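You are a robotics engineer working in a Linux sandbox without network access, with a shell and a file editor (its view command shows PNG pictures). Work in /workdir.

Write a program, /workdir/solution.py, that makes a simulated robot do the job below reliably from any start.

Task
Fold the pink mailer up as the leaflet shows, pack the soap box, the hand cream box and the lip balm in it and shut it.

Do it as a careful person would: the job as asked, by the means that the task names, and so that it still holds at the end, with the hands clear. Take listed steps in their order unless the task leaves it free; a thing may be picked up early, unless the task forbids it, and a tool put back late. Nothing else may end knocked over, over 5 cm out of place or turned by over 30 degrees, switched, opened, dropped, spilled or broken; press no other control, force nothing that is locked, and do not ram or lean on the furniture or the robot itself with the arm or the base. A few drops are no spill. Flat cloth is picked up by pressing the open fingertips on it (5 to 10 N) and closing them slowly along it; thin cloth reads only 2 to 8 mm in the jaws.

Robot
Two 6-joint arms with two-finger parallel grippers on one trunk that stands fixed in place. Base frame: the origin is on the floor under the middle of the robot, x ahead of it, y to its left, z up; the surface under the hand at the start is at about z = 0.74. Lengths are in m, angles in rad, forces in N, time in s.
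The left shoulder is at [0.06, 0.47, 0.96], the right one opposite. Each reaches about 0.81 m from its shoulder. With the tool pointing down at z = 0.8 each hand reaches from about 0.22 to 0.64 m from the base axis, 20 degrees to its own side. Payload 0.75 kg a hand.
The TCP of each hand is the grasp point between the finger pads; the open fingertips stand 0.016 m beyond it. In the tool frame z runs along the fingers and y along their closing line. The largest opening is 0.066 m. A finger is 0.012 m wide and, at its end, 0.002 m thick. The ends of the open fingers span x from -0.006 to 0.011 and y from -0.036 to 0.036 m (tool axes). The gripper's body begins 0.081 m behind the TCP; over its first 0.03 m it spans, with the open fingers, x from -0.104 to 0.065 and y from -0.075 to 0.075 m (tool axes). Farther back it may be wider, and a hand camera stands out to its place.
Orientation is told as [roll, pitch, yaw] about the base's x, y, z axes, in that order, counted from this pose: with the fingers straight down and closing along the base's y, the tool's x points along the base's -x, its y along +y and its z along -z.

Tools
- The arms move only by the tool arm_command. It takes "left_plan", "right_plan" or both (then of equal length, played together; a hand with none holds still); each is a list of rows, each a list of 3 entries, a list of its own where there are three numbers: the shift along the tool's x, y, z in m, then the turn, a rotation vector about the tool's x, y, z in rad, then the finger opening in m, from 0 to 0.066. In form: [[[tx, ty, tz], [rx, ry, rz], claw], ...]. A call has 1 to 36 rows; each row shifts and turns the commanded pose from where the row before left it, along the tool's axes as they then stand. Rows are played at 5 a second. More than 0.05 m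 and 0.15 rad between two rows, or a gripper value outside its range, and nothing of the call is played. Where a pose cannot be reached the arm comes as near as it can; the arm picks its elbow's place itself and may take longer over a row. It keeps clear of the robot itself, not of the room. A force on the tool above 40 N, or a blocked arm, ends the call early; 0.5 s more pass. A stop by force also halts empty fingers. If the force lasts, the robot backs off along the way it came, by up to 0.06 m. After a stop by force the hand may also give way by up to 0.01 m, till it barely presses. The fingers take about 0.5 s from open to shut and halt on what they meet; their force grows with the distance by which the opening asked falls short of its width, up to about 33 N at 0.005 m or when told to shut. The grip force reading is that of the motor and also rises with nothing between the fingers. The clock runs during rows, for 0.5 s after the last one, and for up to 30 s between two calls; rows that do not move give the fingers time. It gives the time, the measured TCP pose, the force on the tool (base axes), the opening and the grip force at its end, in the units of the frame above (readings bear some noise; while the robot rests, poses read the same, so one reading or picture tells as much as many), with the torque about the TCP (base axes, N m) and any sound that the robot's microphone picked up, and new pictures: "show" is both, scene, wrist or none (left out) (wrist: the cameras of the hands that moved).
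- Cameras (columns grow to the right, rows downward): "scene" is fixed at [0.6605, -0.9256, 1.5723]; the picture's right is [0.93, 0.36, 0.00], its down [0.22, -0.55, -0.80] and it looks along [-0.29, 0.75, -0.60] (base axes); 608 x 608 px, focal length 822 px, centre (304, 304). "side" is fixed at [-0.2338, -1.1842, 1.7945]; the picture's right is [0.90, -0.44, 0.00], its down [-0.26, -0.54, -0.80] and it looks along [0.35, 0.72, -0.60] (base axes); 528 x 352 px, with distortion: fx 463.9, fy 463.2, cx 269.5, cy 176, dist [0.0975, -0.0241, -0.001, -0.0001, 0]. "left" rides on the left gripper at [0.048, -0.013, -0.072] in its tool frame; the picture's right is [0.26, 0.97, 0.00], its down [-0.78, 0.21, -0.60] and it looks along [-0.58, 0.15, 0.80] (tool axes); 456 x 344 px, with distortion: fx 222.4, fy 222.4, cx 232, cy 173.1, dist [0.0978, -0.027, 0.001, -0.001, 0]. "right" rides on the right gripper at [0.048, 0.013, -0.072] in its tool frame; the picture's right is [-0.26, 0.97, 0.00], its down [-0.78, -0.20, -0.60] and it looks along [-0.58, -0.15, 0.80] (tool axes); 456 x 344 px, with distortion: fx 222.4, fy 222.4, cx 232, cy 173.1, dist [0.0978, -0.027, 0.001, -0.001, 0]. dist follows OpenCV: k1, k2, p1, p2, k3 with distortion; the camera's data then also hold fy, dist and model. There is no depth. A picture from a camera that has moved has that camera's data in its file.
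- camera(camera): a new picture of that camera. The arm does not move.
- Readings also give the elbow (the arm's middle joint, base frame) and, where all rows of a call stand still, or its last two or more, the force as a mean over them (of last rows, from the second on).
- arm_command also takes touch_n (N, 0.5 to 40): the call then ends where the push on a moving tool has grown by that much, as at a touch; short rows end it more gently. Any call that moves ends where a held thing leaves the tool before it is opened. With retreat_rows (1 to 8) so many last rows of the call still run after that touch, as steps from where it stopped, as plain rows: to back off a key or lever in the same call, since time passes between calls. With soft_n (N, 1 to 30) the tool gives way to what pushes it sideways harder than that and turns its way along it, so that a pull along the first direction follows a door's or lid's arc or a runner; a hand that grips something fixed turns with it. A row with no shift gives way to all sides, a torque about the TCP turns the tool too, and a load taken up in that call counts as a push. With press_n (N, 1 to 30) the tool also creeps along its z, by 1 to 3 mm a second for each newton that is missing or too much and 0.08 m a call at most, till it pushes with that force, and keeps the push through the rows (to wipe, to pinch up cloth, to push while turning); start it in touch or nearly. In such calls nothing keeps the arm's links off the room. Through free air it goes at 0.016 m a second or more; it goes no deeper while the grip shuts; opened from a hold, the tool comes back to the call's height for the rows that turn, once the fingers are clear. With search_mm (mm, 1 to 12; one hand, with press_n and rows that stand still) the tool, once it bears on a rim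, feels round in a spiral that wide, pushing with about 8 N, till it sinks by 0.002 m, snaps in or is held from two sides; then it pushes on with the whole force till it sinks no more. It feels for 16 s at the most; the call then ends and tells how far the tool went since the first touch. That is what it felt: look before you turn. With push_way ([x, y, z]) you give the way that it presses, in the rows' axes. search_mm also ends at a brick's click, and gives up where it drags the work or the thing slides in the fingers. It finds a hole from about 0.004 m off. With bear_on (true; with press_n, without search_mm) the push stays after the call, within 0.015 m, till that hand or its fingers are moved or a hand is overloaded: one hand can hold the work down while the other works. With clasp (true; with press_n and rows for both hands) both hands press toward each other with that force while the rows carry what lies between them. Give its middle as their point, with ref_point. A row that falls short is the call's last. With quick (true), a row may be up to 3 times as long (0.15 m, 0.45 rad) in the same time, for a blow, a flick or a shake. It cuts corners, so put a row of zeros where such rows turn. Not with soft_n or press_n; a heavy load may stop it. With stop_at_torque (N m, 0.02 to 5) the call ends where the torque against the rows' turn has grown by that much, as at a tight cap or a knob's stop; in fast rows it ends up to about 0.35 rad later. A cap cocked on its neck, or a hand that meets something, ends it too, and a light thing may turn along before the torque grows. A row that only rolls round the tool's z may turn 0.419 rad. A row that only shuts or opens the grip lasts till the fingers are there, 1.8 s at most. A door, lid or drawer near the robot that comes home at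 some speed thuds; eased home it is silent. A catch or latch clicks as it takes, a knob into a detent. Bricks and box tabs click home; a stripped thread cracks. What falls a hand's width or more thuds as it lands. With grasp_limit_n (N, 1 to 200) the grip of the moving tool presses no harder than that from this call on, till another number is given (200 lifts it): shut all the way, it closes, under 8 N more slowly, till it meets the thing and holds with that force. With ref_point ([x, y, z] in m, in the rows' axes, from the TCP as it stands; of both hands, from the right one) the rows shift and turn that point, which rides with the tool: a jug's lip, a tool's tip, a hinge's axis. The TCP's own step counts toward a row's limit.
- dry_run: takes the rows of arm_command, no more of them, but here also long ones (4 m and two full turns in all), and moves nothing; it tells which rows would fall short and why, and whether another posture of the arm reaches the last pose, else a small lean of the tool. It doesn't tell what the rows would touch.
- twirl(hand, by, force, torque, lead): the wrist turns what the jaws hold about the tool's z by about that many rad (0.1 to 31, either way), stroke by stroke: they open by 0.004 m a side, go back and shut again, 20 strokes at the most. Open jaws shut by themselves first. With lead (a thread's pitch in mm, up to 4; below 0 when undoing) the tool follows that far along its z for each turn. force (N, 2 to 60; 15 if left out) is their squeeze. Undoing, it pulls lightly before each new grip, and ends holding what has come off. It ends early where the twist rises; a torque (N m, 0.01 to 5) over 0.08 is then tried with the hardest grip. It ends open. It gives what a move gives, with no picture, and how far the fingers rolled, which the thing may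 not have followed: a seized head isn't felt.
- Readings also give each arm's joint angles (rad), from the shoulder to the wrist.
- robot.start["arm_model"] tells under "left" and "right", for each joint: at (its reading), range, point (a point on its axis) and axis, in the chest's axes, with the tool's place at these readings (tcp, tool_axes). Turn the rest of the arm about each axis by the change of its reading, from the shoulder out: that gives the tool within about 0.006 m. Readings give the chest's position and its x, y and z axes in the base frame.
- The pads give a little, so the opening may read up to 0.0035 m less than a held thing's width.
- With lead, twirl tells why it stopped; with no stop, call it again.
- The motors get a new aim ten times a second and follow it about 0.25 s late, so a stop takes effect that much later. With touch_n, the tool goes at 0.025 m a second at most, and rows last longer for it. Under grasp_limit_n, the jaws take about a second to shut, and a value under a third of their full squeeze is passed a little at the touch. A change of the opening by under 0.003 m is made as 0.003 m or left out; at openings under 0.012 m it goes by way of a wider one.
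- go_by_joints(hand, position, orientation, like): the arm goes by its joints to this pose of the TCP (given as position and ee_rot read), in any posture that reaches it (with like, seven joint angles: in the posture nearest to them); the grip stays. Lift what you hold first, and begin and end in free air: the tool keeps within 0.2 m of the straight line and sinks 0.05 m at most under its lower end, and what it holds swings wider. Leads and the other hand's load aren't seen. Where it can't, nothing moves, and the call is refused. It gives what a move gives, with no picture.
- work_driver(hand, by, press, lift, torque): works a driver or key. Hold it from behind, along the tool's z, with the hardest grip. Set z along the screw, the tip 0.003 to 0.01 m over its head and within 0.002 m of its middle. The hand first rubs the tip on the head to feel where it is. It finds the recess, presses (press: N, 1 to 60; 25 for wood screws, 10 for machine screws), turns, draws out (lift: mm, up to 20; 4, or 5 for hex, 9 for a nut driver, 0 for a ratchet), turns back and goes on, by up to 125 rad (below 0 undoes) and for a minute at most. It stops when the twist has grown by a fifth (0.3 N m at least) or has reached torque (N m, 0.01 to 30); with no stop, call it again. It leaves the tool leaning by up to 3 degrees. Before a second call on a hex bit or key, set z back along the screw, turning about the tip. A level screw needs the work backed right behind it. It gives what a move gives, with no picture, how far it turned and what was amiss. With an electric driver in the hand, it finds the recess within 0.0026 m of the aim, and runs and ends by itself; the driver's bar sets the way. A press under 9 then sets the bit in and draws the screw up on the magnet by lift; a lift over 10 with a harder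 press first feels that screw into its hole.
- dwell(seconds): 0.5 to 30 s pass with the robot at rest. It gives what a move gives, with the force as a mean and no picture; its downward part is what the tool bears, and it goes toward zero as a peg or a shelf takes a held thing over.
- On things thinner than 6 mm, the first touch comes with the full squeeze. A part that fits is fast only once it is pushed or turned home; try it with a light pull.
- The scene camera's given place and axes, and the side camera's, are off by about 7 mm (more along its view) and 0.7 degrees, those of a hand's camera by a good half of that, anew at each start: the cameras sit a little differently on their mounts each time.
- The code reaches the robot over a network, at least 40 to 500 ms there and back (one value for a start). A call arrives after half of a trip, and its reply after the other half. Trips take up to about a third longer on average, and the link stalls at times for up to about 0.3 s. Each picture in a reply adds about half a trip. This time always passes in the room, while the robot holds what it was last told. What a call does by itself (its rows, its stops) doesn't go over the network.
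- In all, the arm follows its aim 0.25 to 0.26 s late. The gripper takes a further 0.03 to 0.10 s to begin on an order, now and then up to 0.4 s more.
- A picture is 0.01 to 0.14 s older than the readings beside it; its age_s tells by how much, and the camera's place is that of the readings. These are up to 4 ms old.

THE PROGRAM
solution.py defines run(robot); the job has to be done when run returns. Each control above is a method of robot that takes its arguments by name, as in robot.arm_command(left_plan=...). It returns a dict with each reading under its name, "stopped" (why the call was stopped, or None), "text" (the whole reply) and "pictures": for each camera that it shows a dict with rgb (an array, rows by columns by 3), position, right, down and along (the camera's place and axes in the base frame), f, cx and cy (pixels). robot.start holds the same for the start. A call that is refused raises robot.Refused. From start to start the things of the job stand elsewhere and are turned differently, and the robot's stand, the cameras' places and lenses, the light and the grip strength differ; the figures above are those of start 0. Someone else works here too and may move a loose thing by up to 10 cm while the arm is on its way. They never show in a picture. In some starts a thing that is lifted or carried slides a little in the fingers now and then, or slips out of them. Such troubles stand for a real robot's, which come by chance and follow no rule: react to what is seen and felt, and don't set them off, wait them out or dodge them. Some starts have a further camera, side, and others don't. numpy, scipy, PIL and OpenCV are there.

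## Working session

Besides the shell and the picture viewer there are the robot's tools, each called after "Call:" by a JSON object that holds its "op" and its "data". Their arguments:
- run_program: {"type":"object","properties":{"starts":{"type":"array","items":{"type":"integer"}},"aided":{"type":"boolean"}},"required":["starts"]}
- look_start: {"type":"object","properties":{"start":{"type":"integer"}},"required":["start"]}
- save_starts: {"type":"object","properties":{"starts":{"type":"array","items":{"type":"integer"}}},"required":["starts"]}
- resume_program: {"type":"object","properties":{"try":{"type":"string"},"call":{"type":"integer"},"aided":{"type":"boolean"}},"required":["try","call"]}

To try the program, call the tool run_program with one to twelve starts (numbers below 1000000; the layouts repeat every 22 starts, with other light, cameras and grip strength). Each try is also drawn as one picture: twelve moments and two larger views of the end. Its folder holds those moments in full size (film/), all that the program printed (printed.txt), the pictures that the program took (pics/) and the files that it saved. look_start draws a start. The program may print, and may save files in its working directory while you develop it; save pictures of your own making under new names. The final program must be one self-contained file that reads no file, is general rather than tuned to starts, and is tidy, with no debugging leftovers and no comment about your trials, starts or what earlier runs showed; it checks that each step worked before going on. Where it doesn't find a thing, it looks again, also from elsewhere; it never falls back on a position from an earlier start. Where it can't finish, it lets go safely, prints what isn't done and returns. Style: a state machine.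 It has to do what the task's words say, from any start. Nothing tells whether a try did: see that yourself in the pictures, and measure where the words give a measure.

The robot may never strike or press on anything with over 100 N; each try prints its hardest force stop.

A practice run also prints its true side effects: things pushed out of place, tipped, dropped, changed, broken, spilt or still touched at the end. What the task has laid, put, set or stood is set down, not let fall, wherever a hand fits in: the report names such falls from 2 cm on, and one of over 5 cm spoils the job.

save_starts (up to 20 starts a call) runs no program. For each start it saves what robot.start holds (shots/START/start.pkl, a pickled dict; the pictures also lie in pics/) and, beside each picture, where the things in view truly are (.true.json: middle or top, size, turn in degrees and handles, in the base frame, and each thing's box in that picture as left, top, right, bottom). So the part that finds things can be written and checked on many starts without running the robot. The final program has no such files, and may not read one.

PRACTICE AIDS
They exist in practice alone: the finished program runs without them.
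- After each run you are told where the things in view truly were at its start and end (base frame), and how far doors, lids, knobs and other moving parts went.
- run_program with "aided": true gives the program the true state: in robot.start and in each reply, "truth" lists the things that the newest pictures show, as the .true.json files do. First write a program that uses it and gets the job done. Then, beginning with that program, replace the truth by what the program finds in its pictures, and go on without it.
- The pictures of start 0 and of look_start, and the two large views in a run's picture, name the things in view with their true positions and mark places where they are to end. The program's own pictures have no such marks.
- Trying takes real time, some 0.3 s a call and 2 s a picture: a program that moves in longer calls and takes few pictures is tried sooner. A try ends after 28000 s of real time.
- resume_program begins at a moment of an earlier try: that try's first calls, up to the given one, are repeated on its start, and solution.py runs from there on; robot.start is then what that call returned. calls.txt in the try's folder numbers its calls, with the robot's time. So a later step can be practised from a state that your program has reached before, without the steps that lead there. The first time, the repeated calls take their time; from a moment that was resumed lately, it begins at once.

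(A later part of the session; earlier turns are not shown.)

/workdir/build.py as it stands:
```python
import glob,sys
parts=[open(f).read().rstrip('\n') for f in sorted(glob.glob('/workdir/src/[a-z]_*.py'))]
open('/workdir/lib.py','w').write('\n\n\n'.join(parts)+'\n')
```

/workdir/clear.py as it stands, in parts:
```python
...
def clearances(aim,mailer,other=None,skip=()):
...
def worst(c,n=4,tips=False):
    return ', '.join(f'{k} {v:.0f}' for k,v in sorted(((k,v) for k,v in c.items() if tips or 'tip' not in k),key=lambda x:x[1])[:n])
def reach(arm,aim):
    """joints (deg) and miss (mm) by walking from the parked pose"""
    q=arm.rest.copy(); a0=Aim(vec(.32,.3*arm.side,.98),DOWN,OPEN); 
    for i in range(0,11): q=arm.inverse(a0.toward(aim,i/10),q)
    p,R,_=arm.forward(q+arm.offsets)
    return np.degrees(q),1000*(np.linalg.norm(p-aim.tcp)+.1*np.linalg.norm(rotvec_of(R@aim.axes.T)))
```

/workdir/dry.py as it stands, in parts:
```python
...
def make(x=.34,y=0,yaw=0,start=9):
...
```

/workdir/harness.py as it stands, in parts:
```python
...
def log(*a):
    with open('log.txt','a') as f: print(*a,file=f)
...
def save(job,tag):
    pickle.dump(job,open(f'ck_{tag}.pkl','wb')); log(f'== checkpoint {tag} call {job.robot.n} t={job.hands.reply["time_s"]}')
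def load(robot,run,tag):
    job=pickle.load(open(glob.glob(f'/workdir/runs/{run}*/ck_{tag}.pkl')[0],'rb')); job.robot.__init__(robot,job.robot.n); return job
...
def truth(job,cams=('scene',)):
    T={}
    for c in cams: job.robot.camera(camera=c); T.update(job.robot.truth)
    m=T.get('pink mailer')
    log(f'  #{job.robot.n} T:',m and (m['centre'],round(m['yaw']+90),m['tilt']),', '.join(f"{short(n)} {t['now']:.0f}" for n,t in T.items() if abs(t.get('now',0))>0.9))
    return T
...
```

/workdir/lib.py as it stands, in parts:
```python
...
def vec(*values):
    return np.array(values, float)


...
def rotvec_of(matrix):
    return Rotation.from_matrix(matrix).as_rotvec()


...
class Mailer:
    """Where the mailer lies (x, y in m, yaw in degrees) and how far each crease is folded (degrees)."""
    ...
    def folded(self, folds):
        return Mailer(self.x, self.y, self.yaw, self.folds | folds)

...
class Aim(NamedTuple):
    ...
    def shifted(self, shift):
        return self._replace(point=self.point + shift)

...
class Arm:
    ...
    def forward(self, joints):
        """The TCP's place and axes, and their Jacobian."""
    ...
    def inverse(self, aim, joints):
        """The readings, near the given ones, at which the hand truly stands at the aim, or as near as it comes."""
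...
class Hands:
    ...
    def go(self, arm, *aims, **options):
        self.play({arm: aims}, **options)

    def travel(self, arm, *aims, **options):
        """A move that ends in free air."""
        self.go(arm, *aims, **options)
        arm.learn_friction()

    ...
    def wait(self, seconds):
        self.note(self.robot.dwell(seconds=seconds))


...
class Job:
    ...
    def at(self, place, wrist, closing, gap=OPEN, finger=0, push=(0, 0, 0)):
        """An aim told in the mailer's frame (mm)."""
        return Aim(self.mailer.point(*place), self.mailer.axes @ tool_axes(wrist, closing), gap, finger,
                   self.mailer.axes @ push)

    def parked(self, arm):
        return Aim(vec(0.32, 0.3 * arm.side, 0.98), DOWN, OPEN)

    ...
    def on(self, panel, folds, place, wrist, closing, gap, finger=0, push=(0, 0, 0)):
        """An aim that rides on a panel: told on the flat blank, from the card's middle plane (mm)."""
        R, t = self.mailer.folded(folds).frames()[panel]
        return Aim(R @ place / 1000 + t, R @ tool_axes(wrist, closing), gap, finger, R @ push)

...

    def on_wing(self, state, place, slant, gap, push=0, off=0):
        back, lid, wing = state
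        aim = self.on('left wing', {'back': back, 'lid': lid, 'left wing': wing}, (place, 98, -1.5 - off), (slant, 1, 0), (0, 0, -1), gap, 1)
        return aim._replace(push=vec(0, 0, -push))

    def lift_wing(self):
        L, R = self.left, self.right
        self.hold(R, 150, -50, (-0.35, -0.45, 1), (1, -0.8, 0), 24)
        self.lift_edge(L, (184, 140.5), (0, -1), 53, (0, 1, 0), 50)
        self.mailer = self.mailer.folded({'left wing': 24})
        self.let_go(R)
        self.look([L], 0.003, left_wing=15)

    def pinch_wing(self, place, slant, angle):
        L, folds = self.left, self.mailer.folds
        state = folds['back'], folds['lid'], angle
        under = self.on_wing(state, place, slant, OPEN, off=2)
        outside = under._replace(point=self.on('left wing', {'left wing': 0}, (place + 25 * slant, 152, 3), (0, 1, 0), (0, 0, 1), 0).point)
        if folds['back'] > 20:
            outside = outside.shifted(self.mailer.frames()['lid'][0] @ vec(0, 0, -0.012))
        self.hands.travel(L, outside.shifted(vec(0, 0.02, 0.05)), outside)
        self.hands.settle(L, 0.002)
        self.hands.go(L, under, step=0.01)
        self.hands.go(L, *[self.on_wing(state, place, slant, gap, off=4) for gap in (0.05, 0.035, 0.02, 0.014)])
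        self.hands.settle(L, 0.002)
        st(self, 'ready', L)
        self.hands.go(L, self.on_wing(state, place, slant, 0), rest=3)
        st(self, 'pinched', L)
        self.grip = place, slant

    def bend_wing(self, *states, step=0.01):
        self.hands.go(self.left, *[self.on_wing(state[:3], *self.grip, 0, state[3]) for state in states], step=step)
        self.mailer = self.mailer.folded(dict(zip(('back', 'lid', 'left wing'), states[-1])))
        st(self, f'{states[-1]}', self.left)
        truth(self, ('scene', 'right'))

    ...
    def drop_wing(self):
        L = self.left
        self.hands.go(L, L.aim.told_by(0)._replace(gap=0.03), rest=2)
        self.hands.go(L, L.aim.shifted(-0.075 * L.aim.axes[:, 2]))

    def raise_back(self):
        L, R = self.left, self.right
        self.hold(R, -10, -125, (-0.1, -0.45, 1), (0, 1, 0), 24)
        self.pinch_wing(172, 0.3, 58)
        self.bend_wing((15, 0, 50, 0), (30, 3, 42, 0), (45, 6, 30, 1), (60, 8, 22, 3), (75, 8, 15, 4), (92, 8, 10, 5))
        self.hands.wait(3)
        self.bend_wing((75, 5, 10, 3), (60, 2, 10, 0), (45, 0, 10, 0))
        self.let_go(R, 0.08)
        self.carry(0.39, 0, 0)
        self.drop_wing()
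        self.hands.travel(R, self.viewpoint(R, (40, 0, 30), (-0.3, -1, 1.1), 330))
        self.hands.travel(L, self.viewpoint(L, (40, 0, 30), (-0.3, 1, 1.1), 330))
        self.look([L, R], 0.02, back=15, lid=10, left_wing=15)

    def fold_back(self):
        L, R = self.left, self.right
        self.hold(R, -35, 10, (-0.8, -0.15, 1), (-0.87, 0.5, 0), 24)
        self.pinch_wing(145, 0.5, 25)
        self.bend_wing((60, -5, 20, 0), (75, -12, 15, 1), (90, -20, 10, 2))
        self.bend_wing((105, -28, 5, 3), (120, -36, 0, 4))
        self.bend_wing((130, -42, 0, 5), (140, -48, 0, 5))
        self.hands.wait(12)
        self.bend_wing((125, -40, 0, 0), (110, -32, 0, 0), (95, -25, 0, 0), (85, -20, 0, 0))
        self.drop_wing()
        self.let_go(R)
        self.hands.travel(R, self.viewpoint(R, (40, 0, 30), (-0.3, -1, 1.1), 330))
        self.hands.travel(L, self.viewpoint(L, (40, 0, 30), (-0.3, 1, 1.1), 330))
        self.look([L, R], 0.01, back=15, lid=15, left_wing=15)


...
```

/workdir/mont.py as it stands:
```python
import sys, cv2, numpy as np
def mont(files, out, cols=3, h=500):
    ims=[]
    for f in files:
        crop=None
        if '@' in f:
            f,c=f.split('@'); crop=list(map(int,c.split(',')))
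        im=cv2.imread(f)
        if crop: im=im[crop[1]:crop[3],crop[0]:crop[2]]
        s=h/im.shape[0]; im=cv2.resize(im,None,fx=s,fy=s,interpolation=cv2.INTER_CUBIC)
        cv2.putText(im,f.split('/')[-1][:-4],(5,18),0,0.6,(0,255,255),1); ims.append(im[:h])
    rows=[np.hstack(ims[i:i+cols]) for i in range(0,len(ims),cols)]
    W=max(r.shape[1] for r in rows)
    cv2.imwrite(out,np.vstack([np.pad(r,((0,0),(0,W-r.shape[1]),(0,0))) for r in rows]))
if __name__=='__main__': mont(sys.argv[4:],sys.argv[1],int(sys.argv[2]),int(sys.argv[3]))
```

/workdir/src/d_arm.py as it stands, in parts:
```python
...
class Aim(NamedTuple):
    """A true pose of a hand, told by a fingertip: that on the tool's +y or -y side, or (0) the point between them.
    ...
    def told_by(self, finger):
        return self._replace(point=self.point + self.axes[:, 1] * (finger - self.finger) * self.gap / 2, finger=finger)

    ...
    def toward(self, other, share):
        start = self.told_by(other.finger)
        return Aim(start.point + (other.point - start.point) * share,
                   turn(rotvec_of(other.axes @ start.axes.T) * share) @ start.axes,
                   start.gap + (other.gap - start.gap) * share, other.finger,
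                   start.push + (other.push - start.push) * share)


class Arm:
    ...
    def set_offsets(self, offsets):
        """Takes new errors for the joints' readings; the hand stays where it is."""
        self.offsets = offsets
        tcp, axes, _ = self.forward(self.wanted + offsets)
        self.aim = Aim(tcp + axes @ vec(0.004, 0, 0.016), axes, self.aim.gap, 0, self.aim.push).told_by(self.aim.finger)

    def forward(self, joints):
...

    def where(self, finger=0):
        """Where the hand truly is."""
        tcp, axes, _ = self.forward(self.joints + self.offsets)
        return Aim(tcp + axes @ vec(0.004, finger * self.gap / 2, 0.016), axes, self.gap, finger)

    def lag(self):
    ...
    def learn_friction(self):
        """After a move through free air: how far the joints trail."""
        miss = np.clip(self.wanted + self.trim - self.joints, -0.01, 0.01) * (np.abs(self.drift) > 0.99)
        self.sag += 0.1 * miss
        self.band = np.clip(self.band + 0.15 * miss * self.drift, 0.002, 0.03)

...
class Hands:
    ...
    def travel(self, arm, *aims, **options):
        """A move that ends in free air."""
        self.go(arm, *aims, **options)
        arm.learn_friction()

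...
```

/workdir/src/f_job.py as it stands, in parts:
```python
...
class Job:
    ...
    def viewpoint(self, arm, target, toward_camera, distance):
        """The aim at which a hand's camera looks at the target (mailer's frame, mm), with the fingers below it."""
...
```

Call:
{"op": "run_program", "data": {"starts": [9], "aided": true}}

```text
start 9: the program ran to its end; ended at 166 s after 111 calls; force stops 0; side effects: none; picture: runs/023_start9/film.png
truly, at the start (base frame, m): pink mailer middle [0.342, 0.004, 0.741], turned -90.0 degrees; soap box middle [0.456, -0.199, 0.748], turned -177.0 degrees; pink mailer inside top [0.346, 0.005, 0.743], turned -90.0 degrees; hand cream box middle [0.344, -0.295, 0.748], turned 63.0 degrees; lip balm middle [0.6, 0.242, 0.748], turned 17.0 degrees; caddy handle middle [0.375, -0.405, 0.812], turned -180.0 degrees; pink mailer left outer wall middle [0.342, 0.134, 0.741], turned to -0.0 degrees (shut 90.0, open 0.0); pink mailer left wall top middle [0.341, 0.169, 0.741], turned to 0.0 degrees (shut 90.0, open 0.0); pink mailer left front ear middle [0.255, 0.124, 0.741], turned to -0.0 degrees (shut 90.0, open 0.0); pink mailer left inner wall middle [0.341, 0.204, 0.741], turned to 0.0 degrees (shut 90.0, open 0.0); pink mailer left back ear middle [0.428, 0.125, 0.741], turned to 0.0 degrees (shut 90.0, open 0.0); pink mailer right inner wall middle [0.344, -0.195, 0.741], turned to 0.0 degrees (shut 90.0, open 0.0); pink mailer right wall top middle [0.343, -0.16, 0.741], turned to 0.0 degrees (shut 90.0, open 0.0); pink mailer front wall middle [0.255, 0.004, 0.741], turned to 0.0 degrees (shut 90.0, open 0.0); pink mailer right back ear middle [0.43, -0.115, 0.741], turned to 0.0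 degrees (shut 90.0, open 0.0); pink mailer back wall middle [0.431, 0.005, 0.741], turned to -0.0 degrees (shut 90.0, open 0.0)
truly, at the end (base frame, m): pink mailer middle [0.387, 0.009, 0.741], turned -91.0 degrees; soap box middle [0.47, -0.202, 0.748], turned 176.0 degrees; pink mailer inside top [0.391, 0.009, 0.743], turned -91.0 degrees; hand cream box middle [0.344, -0.295, 0.748], turned 63.0 degrees; lip balm middle [0.6, 0.242, 0.748], turned 17.0 degrees; pink mailer left lid wing middle [0.496, 0.117, 0.848], turned to 15.2 degrees (shut 90.0, open 0.0); pink mailer right lid wing middle [0.498, -0.103, 0.845], turned to 1.1 degrees (shut 90.0, open 0.0); pink mailer left back ear middle [0.457, 0.128, 0.769], turned to 0.0 degrees (shut 90.0, open 0.0); pink mailer right back ear middle [0.453, -0.112, 0.769], turned to 1.1 degrees (shut 90.0, open 0.0); pink mailer left wall top middle [0.389, 0.174, 0.742], turned to -0.0 degrees (shut 90.0, open 0.0); pink mailer right wall top middle [0.384, -0.156, 0.742], turned to 0.3 degrees (shut 90.0, open 0.0); pink mailer left outer wall middle [0.389, 0.139, 0.742], turned to 0.0 degrees (shut 90.0, open 0.0); pink mailer right outer wall middle [0.385, -0.121, 0.742], turned to 0.2 degrees (shut 90.0, open 0.0); pink mailer left inner wall middle [0.39, 0.208, 0.742], turned to -0.0 degrees (shut 90.0, open 0.0); pink mailer right inner wall middle [0.384, -0.19, 0.742], turned to -0.0 degrees (shut 90.0, open 0.0); pink mailer right front ear middle [0.298, -0.11, 0.742], turned to 1.3 degrees (shut 90.0, open 0.0)
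truly, parts that move: pink mailer left outer wall turns from 90 (shut) to 0 (open) degrees: -0 at the start, -0 to -0 on the way, 0 at the end; pink mailer left wall top turns from 90 (shut) to 0 (open) degrees: 0 at the start, 0 to 0 on the way, -0 at the end; pink mailer left front ear turns from 90 (shut) to 0 (open) degrees: -0 at the start, -0 to 0.2 on the way, 0.2 at the end; pink mailer left inner wall turns from 90 (shut) to 0 (open) degrees: 0 at the start, 0 to 0 on the way, -0 at the end; pink mailer left back ear turns from 90 (shut) to 0 (open) degrees: 0 at the start, 0 to 0 on the way, 0 at the end; pink mailer right inner wall turns from 90 (shut) to 0 (open) degrees: 0 at the start, 0 to 0 on the way, -0 at the end; pink mailer right wall top turns from 90 (shut) to 0 (open) degrees: 0 at the start, 0 to 0.3 on the way, 0.3 at the end; pink mailer front wall turns from 90 (shut) to 0 (open) degrees: 0 at the start, 0 to 0 on the way, 0 at the end
```

```bash
cd /workdir && D=$(ls -dt runs/*/ | head -1); cat $D/log.txt | cut -c1-200; python3 mont.py v/a.png 4 380 $(ls $D/pics/*scene.png | tail -n +4)
```

```text
== checkpoint survey call 21 t=31.3
#31 landed l tip [184.5 150.4   2. ] lag [-0.  -0.2  0.1] F [ 2.6 -2.8  3.6] gap 65.6
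#32 at edge l tip [186.2 135.8   3. ] lag [-2.6  2.4 -1.1] F [-4.4 14.9  0.7] gap 65.9
#33 lifted l tip [168.6  86.1  53.6] lag [18.4 30.  -5.8] F [-3.6  3.5  0.5] gap 65.9
  #34 T: ([0.343, 0.005, 0.742], 0, 0) L.lid wing 25
  #39 SEEN 0.340 0.002 -0 share 0.91 n 1288 err -3 -3 -0| L.wing 27/25
== checkpoint wing call 39 t=58.8
#52 ready l tip [176.5  96.2  14. ] lag [-4.2  1.5 -6.8] F [ 1.2  0.9 -1.1] gap 14.3
#53 pinched l tip [174.8  91.   13.9] lag [-2.6  4.2 -4.9] F [ 6.9 -3.9  0. ] gap 2.2
#54 (92, 8, 10, 5) l tip [ 46.2  97.4 116.9] lag [-0.4  0.9 -0.6] F [ 2.8 -1.1  2.4] gap 2.2
  #56 T: ([0.337, 0.007, 0.741], 2, 0) L.lid wing 9, R.back ear 1, R.front ear 1, lid 15, R.lid wing 1
#58 (45, 0, 10, 0) l tip [136.1  97.   84. ] lag [ 2.4  1.3 -1.3] F [-4.6  1.8  2. ] gap 2.2
  #60 T: ([0.337, 0.007, 0.745], 2, 2) L.lid wing 7, R.outer 2, R.front ear 2, R.back ear 1, lid 6, back 38
  #63 T: ([0.387, 0.008, 0.746], -1, 2) L.lid wing 11, R.front ear 1, lid 3, back 40, R.back ear 1
  #71 SEEN 0.383 0.006 -1 share 0.83 n 1471 err -3 -2 0| back 41/? L.wing 16/18
== checkpoint raised call 71 t=108.5
#88 ready l tip [122.9  99.5  61.3] lag [ 0.1 -0.2 -1.3] F [ 0.6  0.  -1.5] gap 13.8
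#89 pinched l tip [120.2  96.8  64.8] lag [ 0.9  1.3 -3. ] F [-3.8  1.   0.2] gap 1.9
#90 (90, -20, 10, 2) l tip [73.7 99.5 89.2] lag [-7.3 -1.2 -1.1] F [ 6.3 -4.6 -0.8] gap 2.4
  #92 T: ([0.387, 0.009, 0.741], -1, 0) L.lid wing 13, back 81, lid -7, R.front ear 1
#93 (120, -36, 0, 4) l tip [ 43.2 100.5  88. ] lag [-11.9  -2.6  -6.8] F [ 6.4 -3.1  4.3] gap 3.0
  #95 T: ([0.387, 0.009, 0.741], -1, 0) L.lid wing 4, back 104, lid -14, R.front ear 1
#96 (140, -48, 0, 5) l tip [ 24.1 101.1  80.8] lag [-13.1  -3.2 -13. ] F [ 3.1  1.3 10.1] gap 3.0
  #98 T: ([0.387, 0.009, 0.741], -1, 0) L.lid wing 4, back 120, lid -21, R.front ear 1
#100 (85, -20, 0, 0) l tip [78.7 99.3 87.6] lag [-3.4 -1.4 -1.3] F [-1.   1.1  0.2] gap 2.2
  #102 T: ([0.387, 0.009, 0.741], -1, 0) L.lid wing 2, back 81, lid -15, R.front ear 1
  #111 SEEN 0.383 0.007 -1 share 0.85 n 1388 err -4 -2 0| back 69/? lid -14/? L.wing 12/15
== checkpoint back call 111 t=164.7
```

View /workdir/v/a.png

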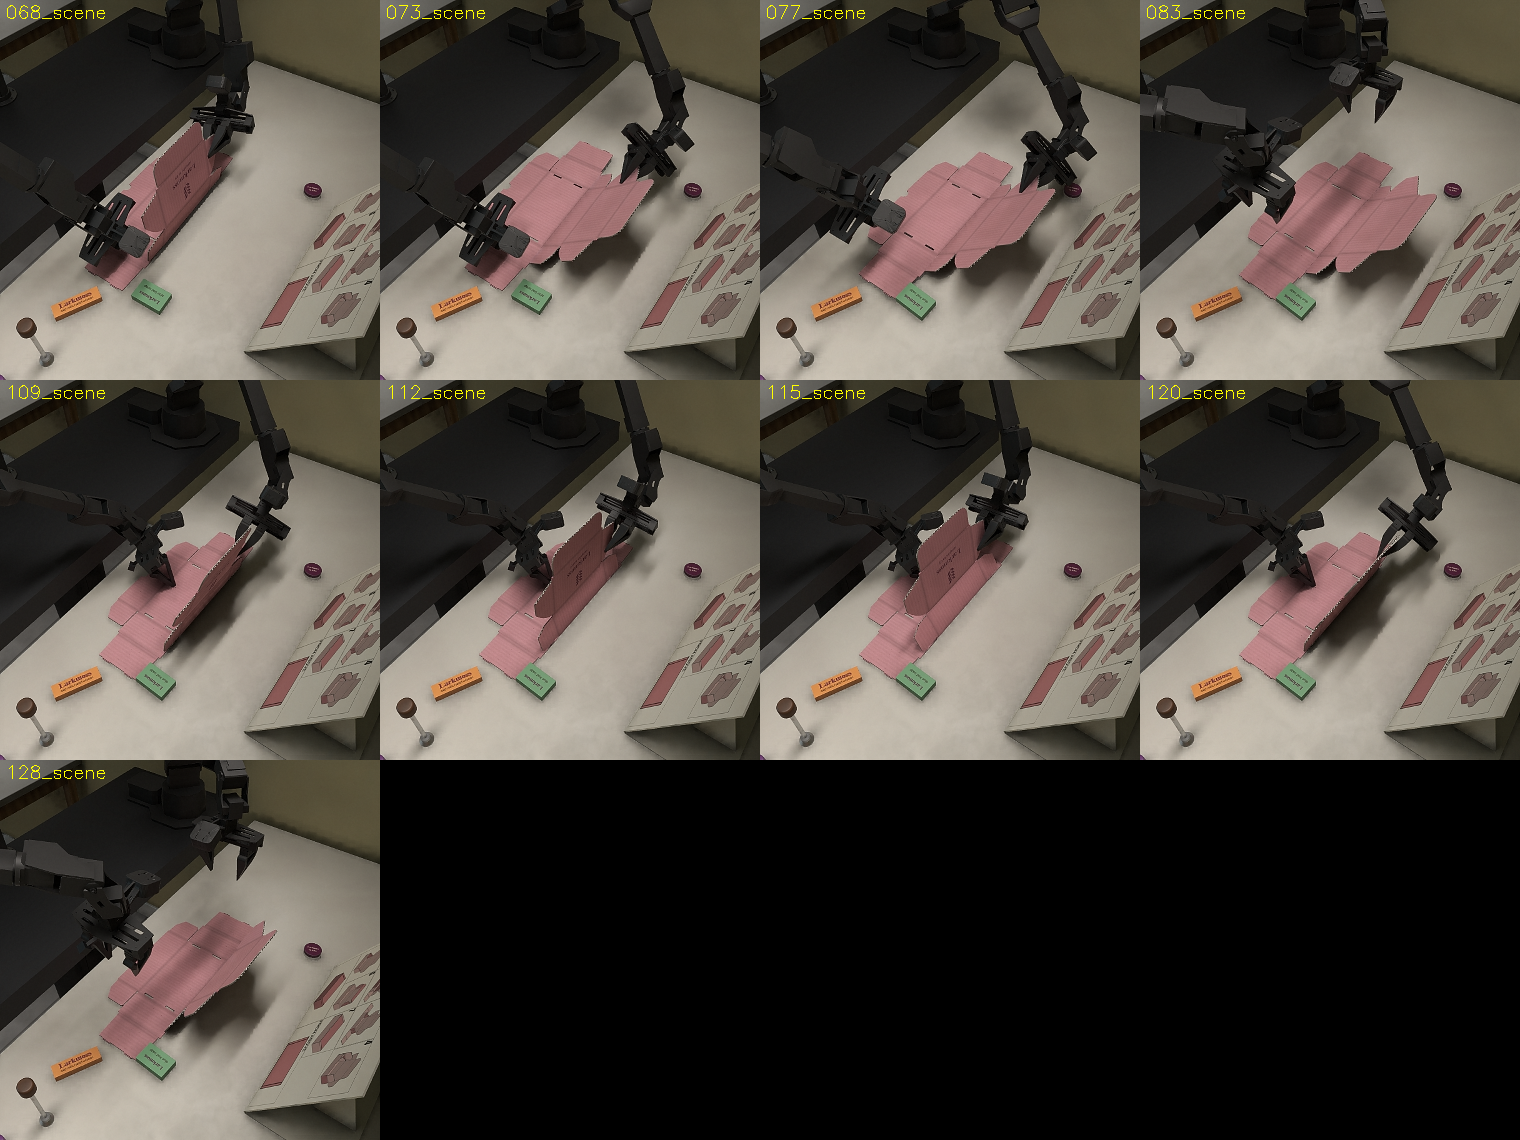

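```bash
cd /workdir && cat > t9.py <<'EOF'
import dry; from clear import *
j=dry.make(.40,0,0); R=j.right
m=j.mailer.folded({'back':140,'lid':-20}); res=[]
for tip in ((-40,10),(-48,10)):
  for a in (-.6,-.8,-1,-1.2):
    for b in (0,-.3,-.6):
      for c in range(-180,180,20):
        aim=j.at((*tip,3),(a,b,1),(-np.sin(np.radians(c)),np.cos(np.radians(c)),0),0)
        cl={k:v for k,v in clearances(aim,m,skip=('base','front','right outer')).items() if 'tip' not in k}
        q,miss=reach(R,aim)
        if miss<1 and abs(q[4])>15: res.append((min(cl.values()),tip,a,b,c,q,worst(cl,4)))
res.sort(key=lambda r:-r[0])
for r in res[:12]: print(*r[1:])
L=j.left
print('pinch')
for x,inc,u,(back,lid,fold) in [(x,inc,u,s) for x,inc,u,ss in [(.40,k,u,((42,0,25),(140,-20,0))) for k,u in((.5,145),(.7,145),(.9,150))] for s in ss]:
    j.mailer=Mailer(x,0,0); f={'back':back,'lid':lid,'left wing':fold}
    aim=j.on('left wing',f,(u,97,-1.5),(inc,1,0),(0,0,-1),0,1)
    print(x,inc,u,back,lid,fold,*reach(L,aim),worst(clearances(aim,j.mailer.folded(f),skip=('left wing',))))
EOF
time python3 t9.py
```

```text
(-48, 10) -1 0 -60 [ 74.  52.  80. -60.  52. 165.] rail|lid 10, rail|table 11, wrist|platform 12, brk|tuck 12
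(-48, 10) -1 0 60 [ 74.  53.  78. -59.  52.  62.] rail|lid 10, rail|table 11, wrist|platform 12, brk|tuck 12
(-48, 10) -1 -0.3 60 [ 72.  48.  91. -76.  38.  84.] brk|tuck 8, rail|lid 10, wrist|platform 12, cam|table 14
(-48, 10) -0.8 0 120 [ 72.  52.  77. -50.  50. -21.] rail|lid 7, rail|tuck 11, rail|table 16, brk|platform 17
(-48, 10) -1 -0.3 80 [ 72.  48.  91. -75.  38.  63.] rail|table 7, rail|lid 7, rail|tuck 12, wrist|platform 15
(-40, 10) -0.8 0 140 [ 71.  52.  76. -51.  50. -42.] cam|lid 6, brk|platform 9, cam|tuck 10, rail|lid 14
(-40, 10) -0.8 -0.3 140 [ 69.  46.  90. -67.  32. -23.] cam|lid 6, brk|platform 7, cam|tuck 10, rail|lid 12
(-48, 10) -1 0 80 [ 74.  53.  77. -59.  52.  37.] rail|table 6, rail|lid 9, rail|tuck 13, wrist|platform 15
(-48, 10) -1 -0.6 60 [  69.   45.  100. -103.   29.  112.] brk|tuck 5, cam|table 8, rail|lid 9, wrist|platform 12
(-48, 10) -1 -0.6 80 [  69.   45.  100. -103.   29.   95.] rail|lid 5, cam|table 8, rail|table 9, rail|tuck 12
(-40, 10) -0.8 -0.6 160 [  66.   44.  100. -104.   21.   -7.] rail|table 5, cam|lid 5, brk|platform 8, cam|tuck 10
(-48, 10) -0.8 -0.3 120 [ 70.  46.  91. -67.  32.   2.] rail|lid 4, rail|tuck 7, rail|table 13, brk|platform 16
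pinch
0.4 0.5 145 42 0 25 [ 23.  52.  72.  66.  58. -56.] 0.07307673246446901 f-|lid 17, f+|lid 17, f+|left back ear 28, f-|left back ear 28
0.4 0.5 145 140 -20 0 [  32.   36.  121.  126.   52. -172.] 36.64907722672852 f+|lid 17, f-|lid 17, f+|left back ear 27, f-|left back ear 27
0.4 0.7 145 42 0 25 [ 23.  56.  61.  56.  67. -45.] 0.11481037011560616 f-|lid 14, f+|lid 14, f+|left back ear 30, f-|left back ear 31
0.4 0.7 145 140 -20 0 [  36.   31.  123.  131.   41. -172.] 36.02144934190286 f+|lid 15, f-|lid 15, f+|left back ear 29, f-|left back ear 29
0.4 0.9 150 42 0 25 [ 24.  62.  47.  49.  77. -37.] 0.004989260046525468 f-|lid 12, f+|lid 12, brk|tuck 33, f+|tuck 36
0.4 0.9 150 140 -20 0 [ 40.  28. 123. -45. -30. -13.] 0.10449613178058917 f+|lid 12, f-|lid 12, brk|tuck 34, f+|left back ear 36
real	0m10.688s
user	0m10.709s
sys	0m0.109s
```

```bash
cd /workdir && cat > t9.py <<'EOF'
import dry; from clear import *
j=dry.make(.39,0,0); R=j.right
m=j.mailer.folded({'back':140,'lid':-18}); res=[]
for tip in ((-75,30),(-90,30)):
  for a in (-.3,-.45,-.6):
    for b in (0,-.3,):
      for c in range(-180,180,30):
        aim=j.at((*tip,3),(a,b,1),(-np.sin(np.radians(c)),np.cos(np.radians(c)),0),0)
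        cl={k:v for k,v in clearances(aim,m,skip=('base','front','right outer')).items() if 'tip' not in k}
        q,miss=reach(R,aim)
        if miss<1 and abs(q[4])>15: res.append((min(cl.values()),tip,a,b,c,q,worst(cl,4)))
res.sort(key=lambda r:-r[0])
for r in res[:8]: print(*r[1:])
L=j.left
print('pinch')
for flip in (1,-1):
  for inc,u,f1 in ((.3,150,0),(.3,150,-15),(.5,145,0),(.5,145,30),(.7,145,0),(.7,145,30)):
    q=None; out=''
    for s in np.linspace(0,1,13):
        f={'back':42+98*s,'lid':-20*s,'left wing':25+(f1-25)*s}
        aim=j.on('left wing',f,(u,97,-1.5),(inc,1,0),(0,0,-flip),0,flip)
        q=np.radians(reach(L,aim)[0]) if q is None else L.inverse(aim,q)
        p,A,_=L.forward(q); miss=1000*(np.linalg.norm(p-aim.tcp)+.1*np.linalg.norm(rotvec_of(A@aim.axes.T)))
        if s in(0,1): out+=f' {np.degrees(q)} {miss:.0f} '+worst({k:v for k,v in clearances(aim,j.mailer.folded(f),skip=('left wing',)).items() if k[0]!='f'},2)
    print(flip,inc,u,f1,out)
EOF
time python3 t9.py
```

```text
(-75, 30) -0.6 0 90 [ 74.  53.  71. -38.  54.   6.] rail|tuck 13, rail|lid 13, rail|platform 14, rail|left wing 25
(-75, 30) -0.6 -0.3 90 [ 72.  45.  88. -50.  31.  26.] rail|tuck 8, rail|lid 9, rail|platform 15, wrist|platform 25
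(-90, 30) -0.45 -0.3 90 [ 71.  44.  88. -36.  29.  13.] rail|platform 7, rail|tuck 9, rail|lid 11, wrist|platform 29
(-90, 30) -0.45 0 90 [ 73.  52.  70. -29.  54.  -0.] rail|platform 6, rail|tuck 13, rail|lid 14, rail|left wing 27
(-90, 30) -0.45 0 -60 [ 73.  50.  73. -29.  53. 148.] rail|tuck 6, rail|platform 6, rail|lid 7, brk|tuck 7
(-90, 30) -0.45 0 60 [ 73.  52.  70. -29.  54.  32.] rail|tuck 6, rail|platform 6, rail|lid 7, cam|platform 15
(-90, 30) -0.45 -0.3 -60 [ 70.  43.  90. -37.  28. 161.] rail|tuck 6, rail|lid 7, rail|platform 8, cam|platform 17
(-75, 30) -0.6 0 -60 [ 74.  51.  74. -38.  52. 153.] rail|tuck 5, rail|lid 6, brk|tuck 9, brk|lid 12
pinch
1 0.3 150 0  [ 23.  48.  85.  83.  52. -72.] 0 rail|table 44, cam|table 55 [  30.   40.  121.  123.   64. -172.] 40 cam|left inner 22, cam|table 25
1 0.3 150 -15  [ 23.  48.  85.  83.  52. -72.] 0 rail|table 44, cam|table 55 [  27.   39.  112.   99.   60. -172.] 14 cam|left inner 37, cam|table 40
1 0.5 145 0  [ 23.  50.  76.  67.  57. -58.] 0 rail|table 50, brk|tuck 62 [  33.   35.  123.  128.   52. -172.] 39 cam|left inner 33, cam|table 36
1 0.5 145 30  [ 23.  50.  76.  67.  57. -58.] 0 rail|table 50, brk|tuck 62 [  48.   42.  131.  172.   73. -172.] 70 cam|table 9, cam|left inner 13
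1 0.7 145 0  [ 23.  54.  65.  56.  66. -47.] 0 brk|tuck 44, rail|lid 55 [  37.   31.  125.  133.   41. -172.] 39 brk|tuck 45, cam|left inner 46
1 0.7 145 30  [ 23.  54.  65.  56.  66. -47.] 0 brk|tuck 44, rail|lid 55 [  51.   35.  132.  172.   57. -172.] 89 wrist|platform 21, cam|table 22
-1 0.3 150 0  [ 23.  47.  87.  84.  51. 106.] 0 rail|table 36, brk|left inner 42 [ 29.  42. 120. 122.  65. -15.] 0 brk|table -5, brk|left inner 1
-1 0.3 150 -15  [ 23.  47.  87.  84.  51. 106.] 0 rail|table 36, brk|left inner 42 [ 27.  40. 111.  98.  60.  -0.] 0 brk|left inner 12, brk|table 14
-1 0.5 145 0  [ 23.  50.  78.  68.  57. 120.] 0 rail|table 43, brk|left inner 59 [ 32.  36. 123. 128.  53. -15.] 0 brk|table 12, brk|left inner 16
-1 0.5 145 30  [ 23.  50.  78.  68.  57. 120.] 0 rail|table 43, brk|left inner 59 [ 47.  44. 130. 172.  75. -26.] 15 brk|table -25, brk|left inner -0
-1 0.7 145 0  [ 23.  53.  68.  57.  65. 131.] 0 cam|tuck 46, cam|lid 47 [ 36.  32. 124. 133.  42. -15.] 0 brk|table 31, brk|left inner 33
-1 0.7 145 30  [ 23.  53.  68.  57.  65. 131.] 0 cam|tuck 46, cam|lid 47 [ 50.  39. 132. 172.  64. -27.] 47 brk|table -8, brk|left inner 5
real	0m4.594s
user	0m4.707s
sys	0m0.068s
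```

```bash
cd /workdir && python3 - <<'EOF'
p='src/f_job.py'; s=open(p).read()
a=s.index("    def on_wing("); b=s.index("    def lift_wing(")
s=s[:a]+'''    def on_wing(self, state, grip, gap, push=(0, 0, 0), off=0):
        (back, lid, wing), (place, slant, finger) = state, grip
        aim = self.on('left wing', {'back': back, 'lid': lid, 'left wing': wing}, (place, 98, -1.5 - off), (slant, 1, 0),
                      (0, 0, -finger), gap, finger)
        return aim._replace(push=self.mailer.axes @ push)

'''+s[b:]
s=s.replace("def pinch_wing(self, place, slant, angle):\n        L, folds = self.left, self.mailer.folds","def pinch_wing(self, grip, angle):\n        L, folds, (place, slant, _) = self.left, self.mailer.folds, grip")
s=s.replace("state, place, slant,","state, grip,").replace("self.grip = place, slant","self.grip = grip").replace("*self.grip, 0, state[3])","self.grip, 0, (-state[3], 0, -state[4]))").replace("*self.grip","self.grip")
s=s.replace("self.pinch_wing(172, 0.3, 58)","self.pinch_wing((172, 0.2, 1), 58)").replace("self.pinch_wing(145, 0.5, 25)","self.pinch_wing((145, 0.7, -1), 25)")
s=s.replace("(15, 0, 50, 0), (30, 3, 42, 0), (45, 6, 30, 1), (60, 8, 22, 3), (75, 8, 15, 4), (92, 8, 10, 5)","(15, 0, 50, 0, 0), (30, 3, 42, 0, 0), (45, 6, 30, 0, 1), (60, 8, 22, 0, 3), (75, 8, 10, 0, 4), (88, 8, 0, 0, 5)")
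s=s.replace("(75, 5, 10, 3), (60, 2, 10, 0), (45, 0, 10, 0)","(75, 5, 5, 0, 3), (60, 2, 10, 0, 0), (45, 0, 10, 0, 0)")
a=s.index("        self.bend_wing((60, -5"); b=s.index("        self.hands.travel(R, self.viewpoint",a)
s=s[:a]+'''        self.bend_wing((60, -5, 20, 1, 0), (75, -12, 15, 2, 2), (90, -18, 10, 3, 4), (105, -22, 5, 3, 6), (118, -24, 0, 2, 9))
        self.hands.go(R, R.aim._replace(push=vec(0, 0, 0)))
        self.hands.go(R, R.aim.shifted(self.mailer.axes @ vec(-0.015, -0.01, 0.025)), R.aim.shifted(self.mailer.axes @ vec(-0.04, -0.15, 0.09)), self.parked(R))
        truth(self, ('scene', 'right'))
        self.bend_wing((130, -24, 0, 1, 9))
        self.bend_wing((143, -24, 0, 1, 9))
        for _ in range(3):
            self.hands.wait(10)
            truth(self)
        self.bend_wing((125, -22, 0, 0, 5), (110, -20, 0, 0, 2), (95, -18, 0, 0, 0), (85, -16, 0, 0, 0))
        self.drop_wing()
'''+s[b:]
open(p,'w').write(s)
EOF
python3 build.py; cat > t9.py <<'EOF'
import dry; dry.VERB=0
j=dry.make(.342,0,0); j.look=lambda *a,**k:None
j.lift_wing(); j.raise_back(); j.fold_back()
EOF
python3 t9.py | cut -c1-150
cat > solution.py <<'EOF'
import sys; sys.path.insert(0,'/workdir')
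from lib import *
from harness import *
def run(robot):
    j=load(robot,'023','raised'); j.fold_back(); save(j,'back')
EOF
cat > last.sh <<'EOF'
#!/bin/bash
# usage: last.sh [cols] [h] [n] [glob] -> log and montage of the last run's pictures
D=$(ls -dt runs/*/ | head -1); echo $D; cat $D/log.txt 2>/dev/null | cut -c1-220
F=$(ls $D/${4:-pics/*scene.png} | grep -v /000_ | tail -${3:-12}); [ -n "$F" ] && python3 mont.py v/a.png ${1:-3} ${2:-400} $F
EOF
```

```text
!! pinch_wing:786 l miss 109 low 82 plat 151 sep 97 q [  20.   45.   77.   56.   65. -172.] min|q6| 41
!! pinch_wing:788 l miss 108 low 77 plat 232 sep 112 q [  26.   46.   76.   58.   60. -172.] min|q6| 60
!! pinch_wing:789 l miss 105 low 59 plat 233 sep 113 q [  24.   50.   72.   58.   61. -172.] min|q6| 60
!! pinch_wing:792 l miss 105 low 57 plat 251 sep 133 q [  24.   50.   72.   58.   62. -172.] min|q6| 61
!! bend_wing:797 l miss 368 low 58 plat 156 sep 68 q [ 29.  33. 109.  89.  44.  44.] min|q6| 44
!! fold_back:846 l miss 653 low 118 plat 127 sep 141 q [ 172. -101.  151. -172.  123. -172.] min|q6| 26
```

Call:
{"op": "resume_program", "data": {"try": "023_start9", "call": 71, "aided": true}}

```text
start 9: the program crashed; ended at 133 s after 16 calls; force stops 0; side effects: giveaway is still touched; giveaway left dust is still touched; picture: runs/024_start9/film.png
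truly, at the start (base frame, m): pink mailer middle [0.342, 0.004, 0.741], turned -90.0 degrees; soap box middle [0.456, -0.199, 0.748], turned -177.0 degrees; pink mailer inside top [0.346, 0.005, 0.743], turned -90.0 degrees; hand cream box middle [0.344, -0.295, 0.748], turned 63.0 degrees; lip balm middle [0.6, 0.242, 0.748], turned 17.0 degrees; caddy handle middle [0.375, -0.405, 0.812], turned -180.0 degrees; pink mailer left outer wall middle [0.342, 0.134, 0.741], turned to -0.0 degrees (shut 90.0, open 0.0); pink mailer left wall top middle [0.341, 0.169, 0.741], turned to 0.0 degrees (shut 90.0, open 0.0); pink mailer left front ear middle [0.255, 0.124, 0.741], turned to -0.0 degrees (shut 90.0, open 0.0); pink mailer left inner wall middle [0.341, 0.204, 0.741], turned to 0.0 degrees (shut 90.0, open 0.0); pink mailer left back ear middle [0.428, 0.125, 0.741], turned to 0.0 degrees (shut 90.0, open 0.0); pink mailer right inner wall middle [0.344, -0.195, 0.741], turned to 0.0 degrees (shut 90.0, open 0.0); pink mailer right wall top middle [0.343, -0.16, 0.741], turned to 0.0 degrees (shut 90.0, open 0.0); pink mailer front wall middle [0.255, 0.004, 0.741], turned to 0.0 degrees (shut 90.0, open 0.0); pink mailer right back ear middle [0.43, -0.115, 0.741], turned to 0.0 degrees (shut 90.0, open 0.0); pink mailer back wall middle [0.431, 0.005, 0.741], turned to -0.0 degrees (shut 90.0, open 0.0)
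truly, at the end (base frame, m): pink mailer middle [0.387, 0.009, 0.741], turned -91.0 degrees; soap box middle [0.47, -0.202, 0.748], turned 176.0 degrees; pink mailer inside top [0.391, 0.009, 0.743], turned -91.0 degrees; hand cream box middle [0.344, -0.295, 0.748], turned 63.0 degrees; lip balm middle [0.6, 0.242, 0.748], turned 17.0 degrees; pink mailer left lid wing middle [0.541, 0.116, 0.81], turned to 17.4 degrees (shut 90.0, open 0.0); pink mailer front wall middle [0.299, 0.01, 0.742], turned to 0.0 degrees (shut 90.0, open 0.0); pink mailer left back ear middle [0.471, 0.127, 0.757], turned to 0.0 degrees (shut 90.0, open 0.0); pink mailer lid middle [0.543, 0.007, 0.804], turned to 2.4 degrees (shut 90.0, open 0.0); pink mailer left front ear middle [0.302, 0.13, 0.742], turned to 0.2 degrees (shut 90.0, open 0.0); pink mailer back wall middle [0.47, 0.007, 0.758], turned to 30.9 degrees (shut 90.0, open 0.0); pink mailer left outer wall middle [0.388, 0.139, 0.742], turned to 0.0 degrees (shut 90.0, open 0.0); pink mailer right front ear middle [0.298, -0.11, 0.742], turned to 1.3 degrees (shut 90.0, open 0.0); pink mailer right outer wall middle [0.385, -0.121, 0.742], turned to 0.4 degrees (shut 90.0, open 0.0); pink mailer left wall top middle [0.389, 0.173, 0.742], turned to -0.0 degrees (shut 90.0, open 0.0); pink mailer tuck flap middle [0.612, 0.006, 0.849], turned to 0.0 degrees (shut 90.0, open 0.0)
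truly, parts that move: pink mailer left outer wall turns from 90 (shut) to 0 (open) degrees: -0 at the start, -0 to -0 on the way, 0 at the end; pink mailer left wall top turns from 90 (shut) to 0 (open) degrees: 0 at the start, 0 to 0 on the way, -0 at the end; pink mailer left front ear turns from 90 (shut) to 0 (open) degrees: -0 at the start, -0 to 0.2 on the way, 0.2 at the end; pink mailer left inner wall turns from 90 (shut) to 0 (open) degrees: 0 at the start, 0 to 0 on the way, -0 at the end; pink mailer left back ear turns from 90 (shut) to 0 (open) degrees: 0 at the start, 0 to 0 on the way, 0 at the end; pink mailer right inner wall turns from 90 (shut) to 0 (open) degrees: 0 at the start, 0 to 0 on the way, -0 at the end; pink mailer right wall top turns from 90 (shut) to 0 (open) degrees: 0 at the start, 0 to 0.3 on the way, 0.3 at the end; pink mailer front wall turns from 90 (shut) to 0 (open) degrees: 0 at the start, 0 to 0 on the way, 0 at the end
Traceback (most recent call last):
  File "solution.py", line 5, in run
    j=load(robot,'023','raised'); j.fold_back(); save(j,'back')
                                  ~~~~~~~~~~~^^
  File "/workdir/lib.py", line 834, in fold_back
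    self.bend_wing((60, -5, 20, 1, 0), (75, -12, 15, 2, 2), (90, -18, 10, 3, 4), (105, -22, 5, 3, 6), (118, -24, 0, 2, 9))
    ~~~~~~~~~~~~~~^^^^^^^^^^^^^^^^^^^^^^^^^^^^^^^^^^^^^^^^^^^^^^^^^^^^^^^^^^^^^^^^^^^^^^^^^^^^^^^^^^^^^^^^^^^^^^^^^^^^^^^^
  File "/workdir/lib.py", line 797, in bend_wing
    self.hands.go(self.left, *[self.on_wing(state[:3], self.grip, 0, (-state[3], 0, -state[4])) for state in states], step=step)
    ~~~~~~~~~~~~~^^^^^^^^^^^^^^^^^^^^^^^^^^^^^^^^^^^^^^^^^^^^^^^^^^^^^^^^^^^^^^^^^^^^^^^^^^^^^^^^^^^^^^^^^^^^^^^^^^^^^^^^^^^^^^^
  File "/workdir/lib.py", line 539, in go
    self.play({arm: aims}, **options)
    ~~~~~~~~~^^^^^^^^^^^^^^^^^^^^^^^^
  File "/workdir/lib.py", line 532, in play
    self.note(self.robot.arm_command(**plans, **now))
              ~~~~~~~~~~~~~~~~~~~~~~^^^^^^^^^^^^^^^^
  File "/workdir/harness.py", line 13, in g
    r=f(**kw); s.n+=1; s.last=r
Refused: row 13 steps farther than a row can; nothing moved
```

```bash
cd /workdir && ./last.sh 3 400 3 'seen*.jpg'
```

```text
runs/024_start9/
#85 ready l tip [118.2 102.1  57.5] lag [-1.   1.1 -0.5] F [ 1.  -1.2 -0.7] gap 13.5
#86 pinched l tip [122.7  99.9  61.3] lag [-1.4  0.1 -1.7] F [-3.2  1.2  1.1] gap 0.0ls: cannot access 'runs/024_start9//seen*.jpg': No such file or directory
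```

View /workdir/v/a.png

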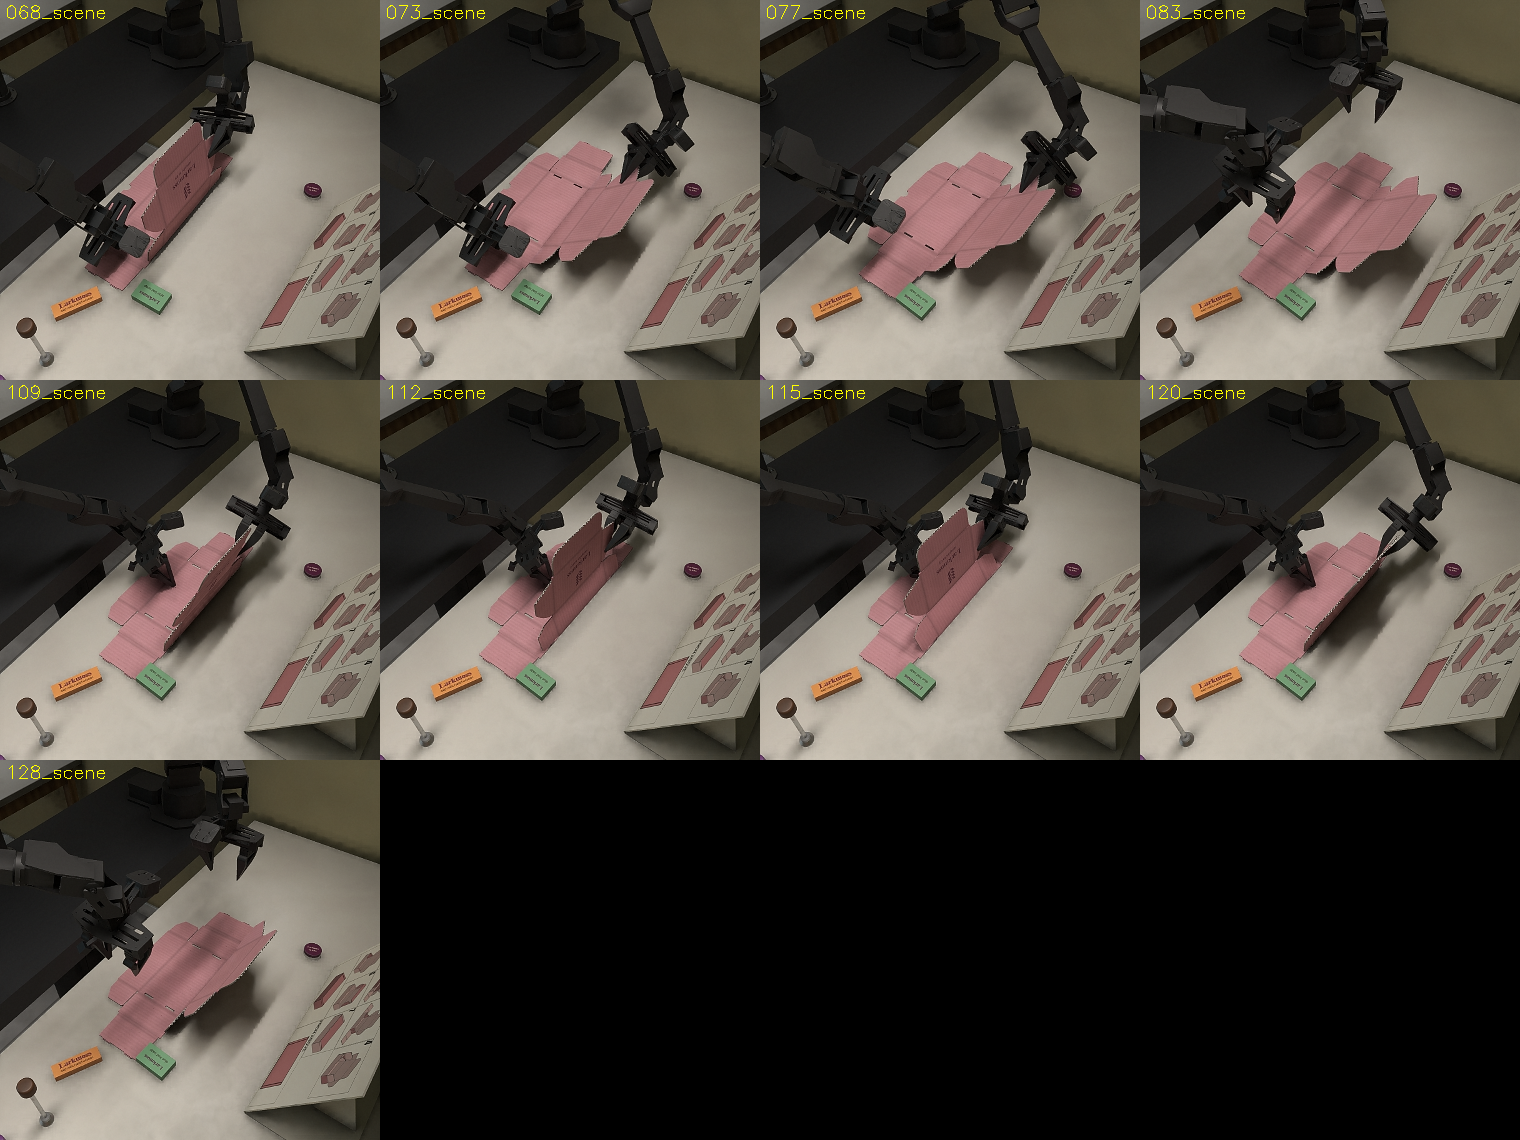

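```bash
cd /workdir && python3 - <<'EOF'
p='src/d_arm.py'; s=open(p).read()
s=s.replace('''    def where(self, finger=0):
        """Where the hand truly is."""
        tcp, axes, _ = self.forward(self.joints + self.offsets)
        return Aim(tcp + axes @ vec(0.004, finger * self.gap / 2, 0.016), axes, self.gap, finger)
''','''    def pose_at(self, joints, gap):
        tcp, axes, _ = self.forward(joints + self.offsets)
        return Aim(tcp + axes @ vec(0.004, 0, 0.016), axes, gap)

    def miss(self, aim, joints):
        """How far (m) the hand stands from the aim at these readings; a turn counts as its arc at 0.1 m."""
        pose = self.pose_at(joints, aim.gap)
        return np.linalg.norm(pose.tcp - aim.tcp) + 0.1 * np.linalg.norm(rotvec_of(pose.axes @ aim.axes.T))

    def posture(self, aim):
        """The readings that reach the aim with the wrist bent the usual way."""
        found = []
        for roll in 0, -2, 2:
            joints = np.r_[self.rest[:5], roll]
            start = self.pose_at(joints, aim.gap)
            for share in np.linspace(0.2, 1, 5):
                joints = self.inverse(start.toward(aim, share), joints)
            if joints[4] < 0:
                joints[3:] = joints[3] - np.copysign(np.pi, joints[3]), -joints[4], joints[5] - np.copysign(np.pi, joints[5])
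                joints = self.inverse(aim, joints)
            found.append(joints)
            if self.miss(aim, joints) < 0.001:
                break
        return min(found, key=lambda joints: self.miss(aim, joints))

    def route(self, aims):
        """Fills in aims between the given ones where the hand has to turn far, so that its wrist can follow."""
        last, joints, out = self.aim, self.wanted, []
        for aim in aims:
            goal = self.posture(aim)
            count = int(np.abs(goal - joints)[3:].max() / 0.4) + 1
            for share in np.linspace(0, 1, count + 1)[1:-1]:
                out.append(last.told_by(0).toward(aim.told_by(0), share)._replace(
                    axes=self.forward(joints + (goal - joints) * share + self.offsets)[1]))
            out.append(aim)
            last, joints = aim, goal
        return out

    def where(self, finger=0):
        """Where the hand truly is."""
        return self.pose_at(self.joints, self.gap).told_by(finger)
''')
s=s.replace('''        tcp, axes, _ = self.forward(self.wanted + offsets)
        self.aim = Aim(tcp + axes @ vec(0.004, 0, 0.016), axes, self.aim.gap, 0, self.aim.push).told_by(self.aim.finger)
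''','''        self.aim = self.pose_at(self.wanted, self.aim.gap).told_by(self.aim.finger)._replace(push=self.aim.push)
''')
s=s.replace('''        self.go(arm, *aims, **options)
        arm.learn_friction()''','''        self.go(arm, *arm.route(aims), **options)
        arm.learn_friction()''')
open(p,'w').write(s)
p='src/f_job.py'; s=open(p).read()
s=s.replace("vec(-0.04, -0.15, 0.09)), self.parked(R))","vec(-0.04, -0.15, 0.09)))\n        self.hands.travel(R, self.viewpoint(R, (40, 0, 30), (-0.3, -1, 1.1), 330))")
open(p,'w').write(s)
p='clear.py'; s=open(p).read()
s=s[:s.index("def reach(")]+'''def reach(arm,aim):
    q=arm.posture(aim); return np.degrees(q),round(1000*arm.miss(aim,q))
'''
open(p,'w').write(s)
EOF
python3 build.py; time python3 t9.py | cut -c1-150
```

```text
real	0m1.657s
user	0m1.648s
sys	0m0.123s
```

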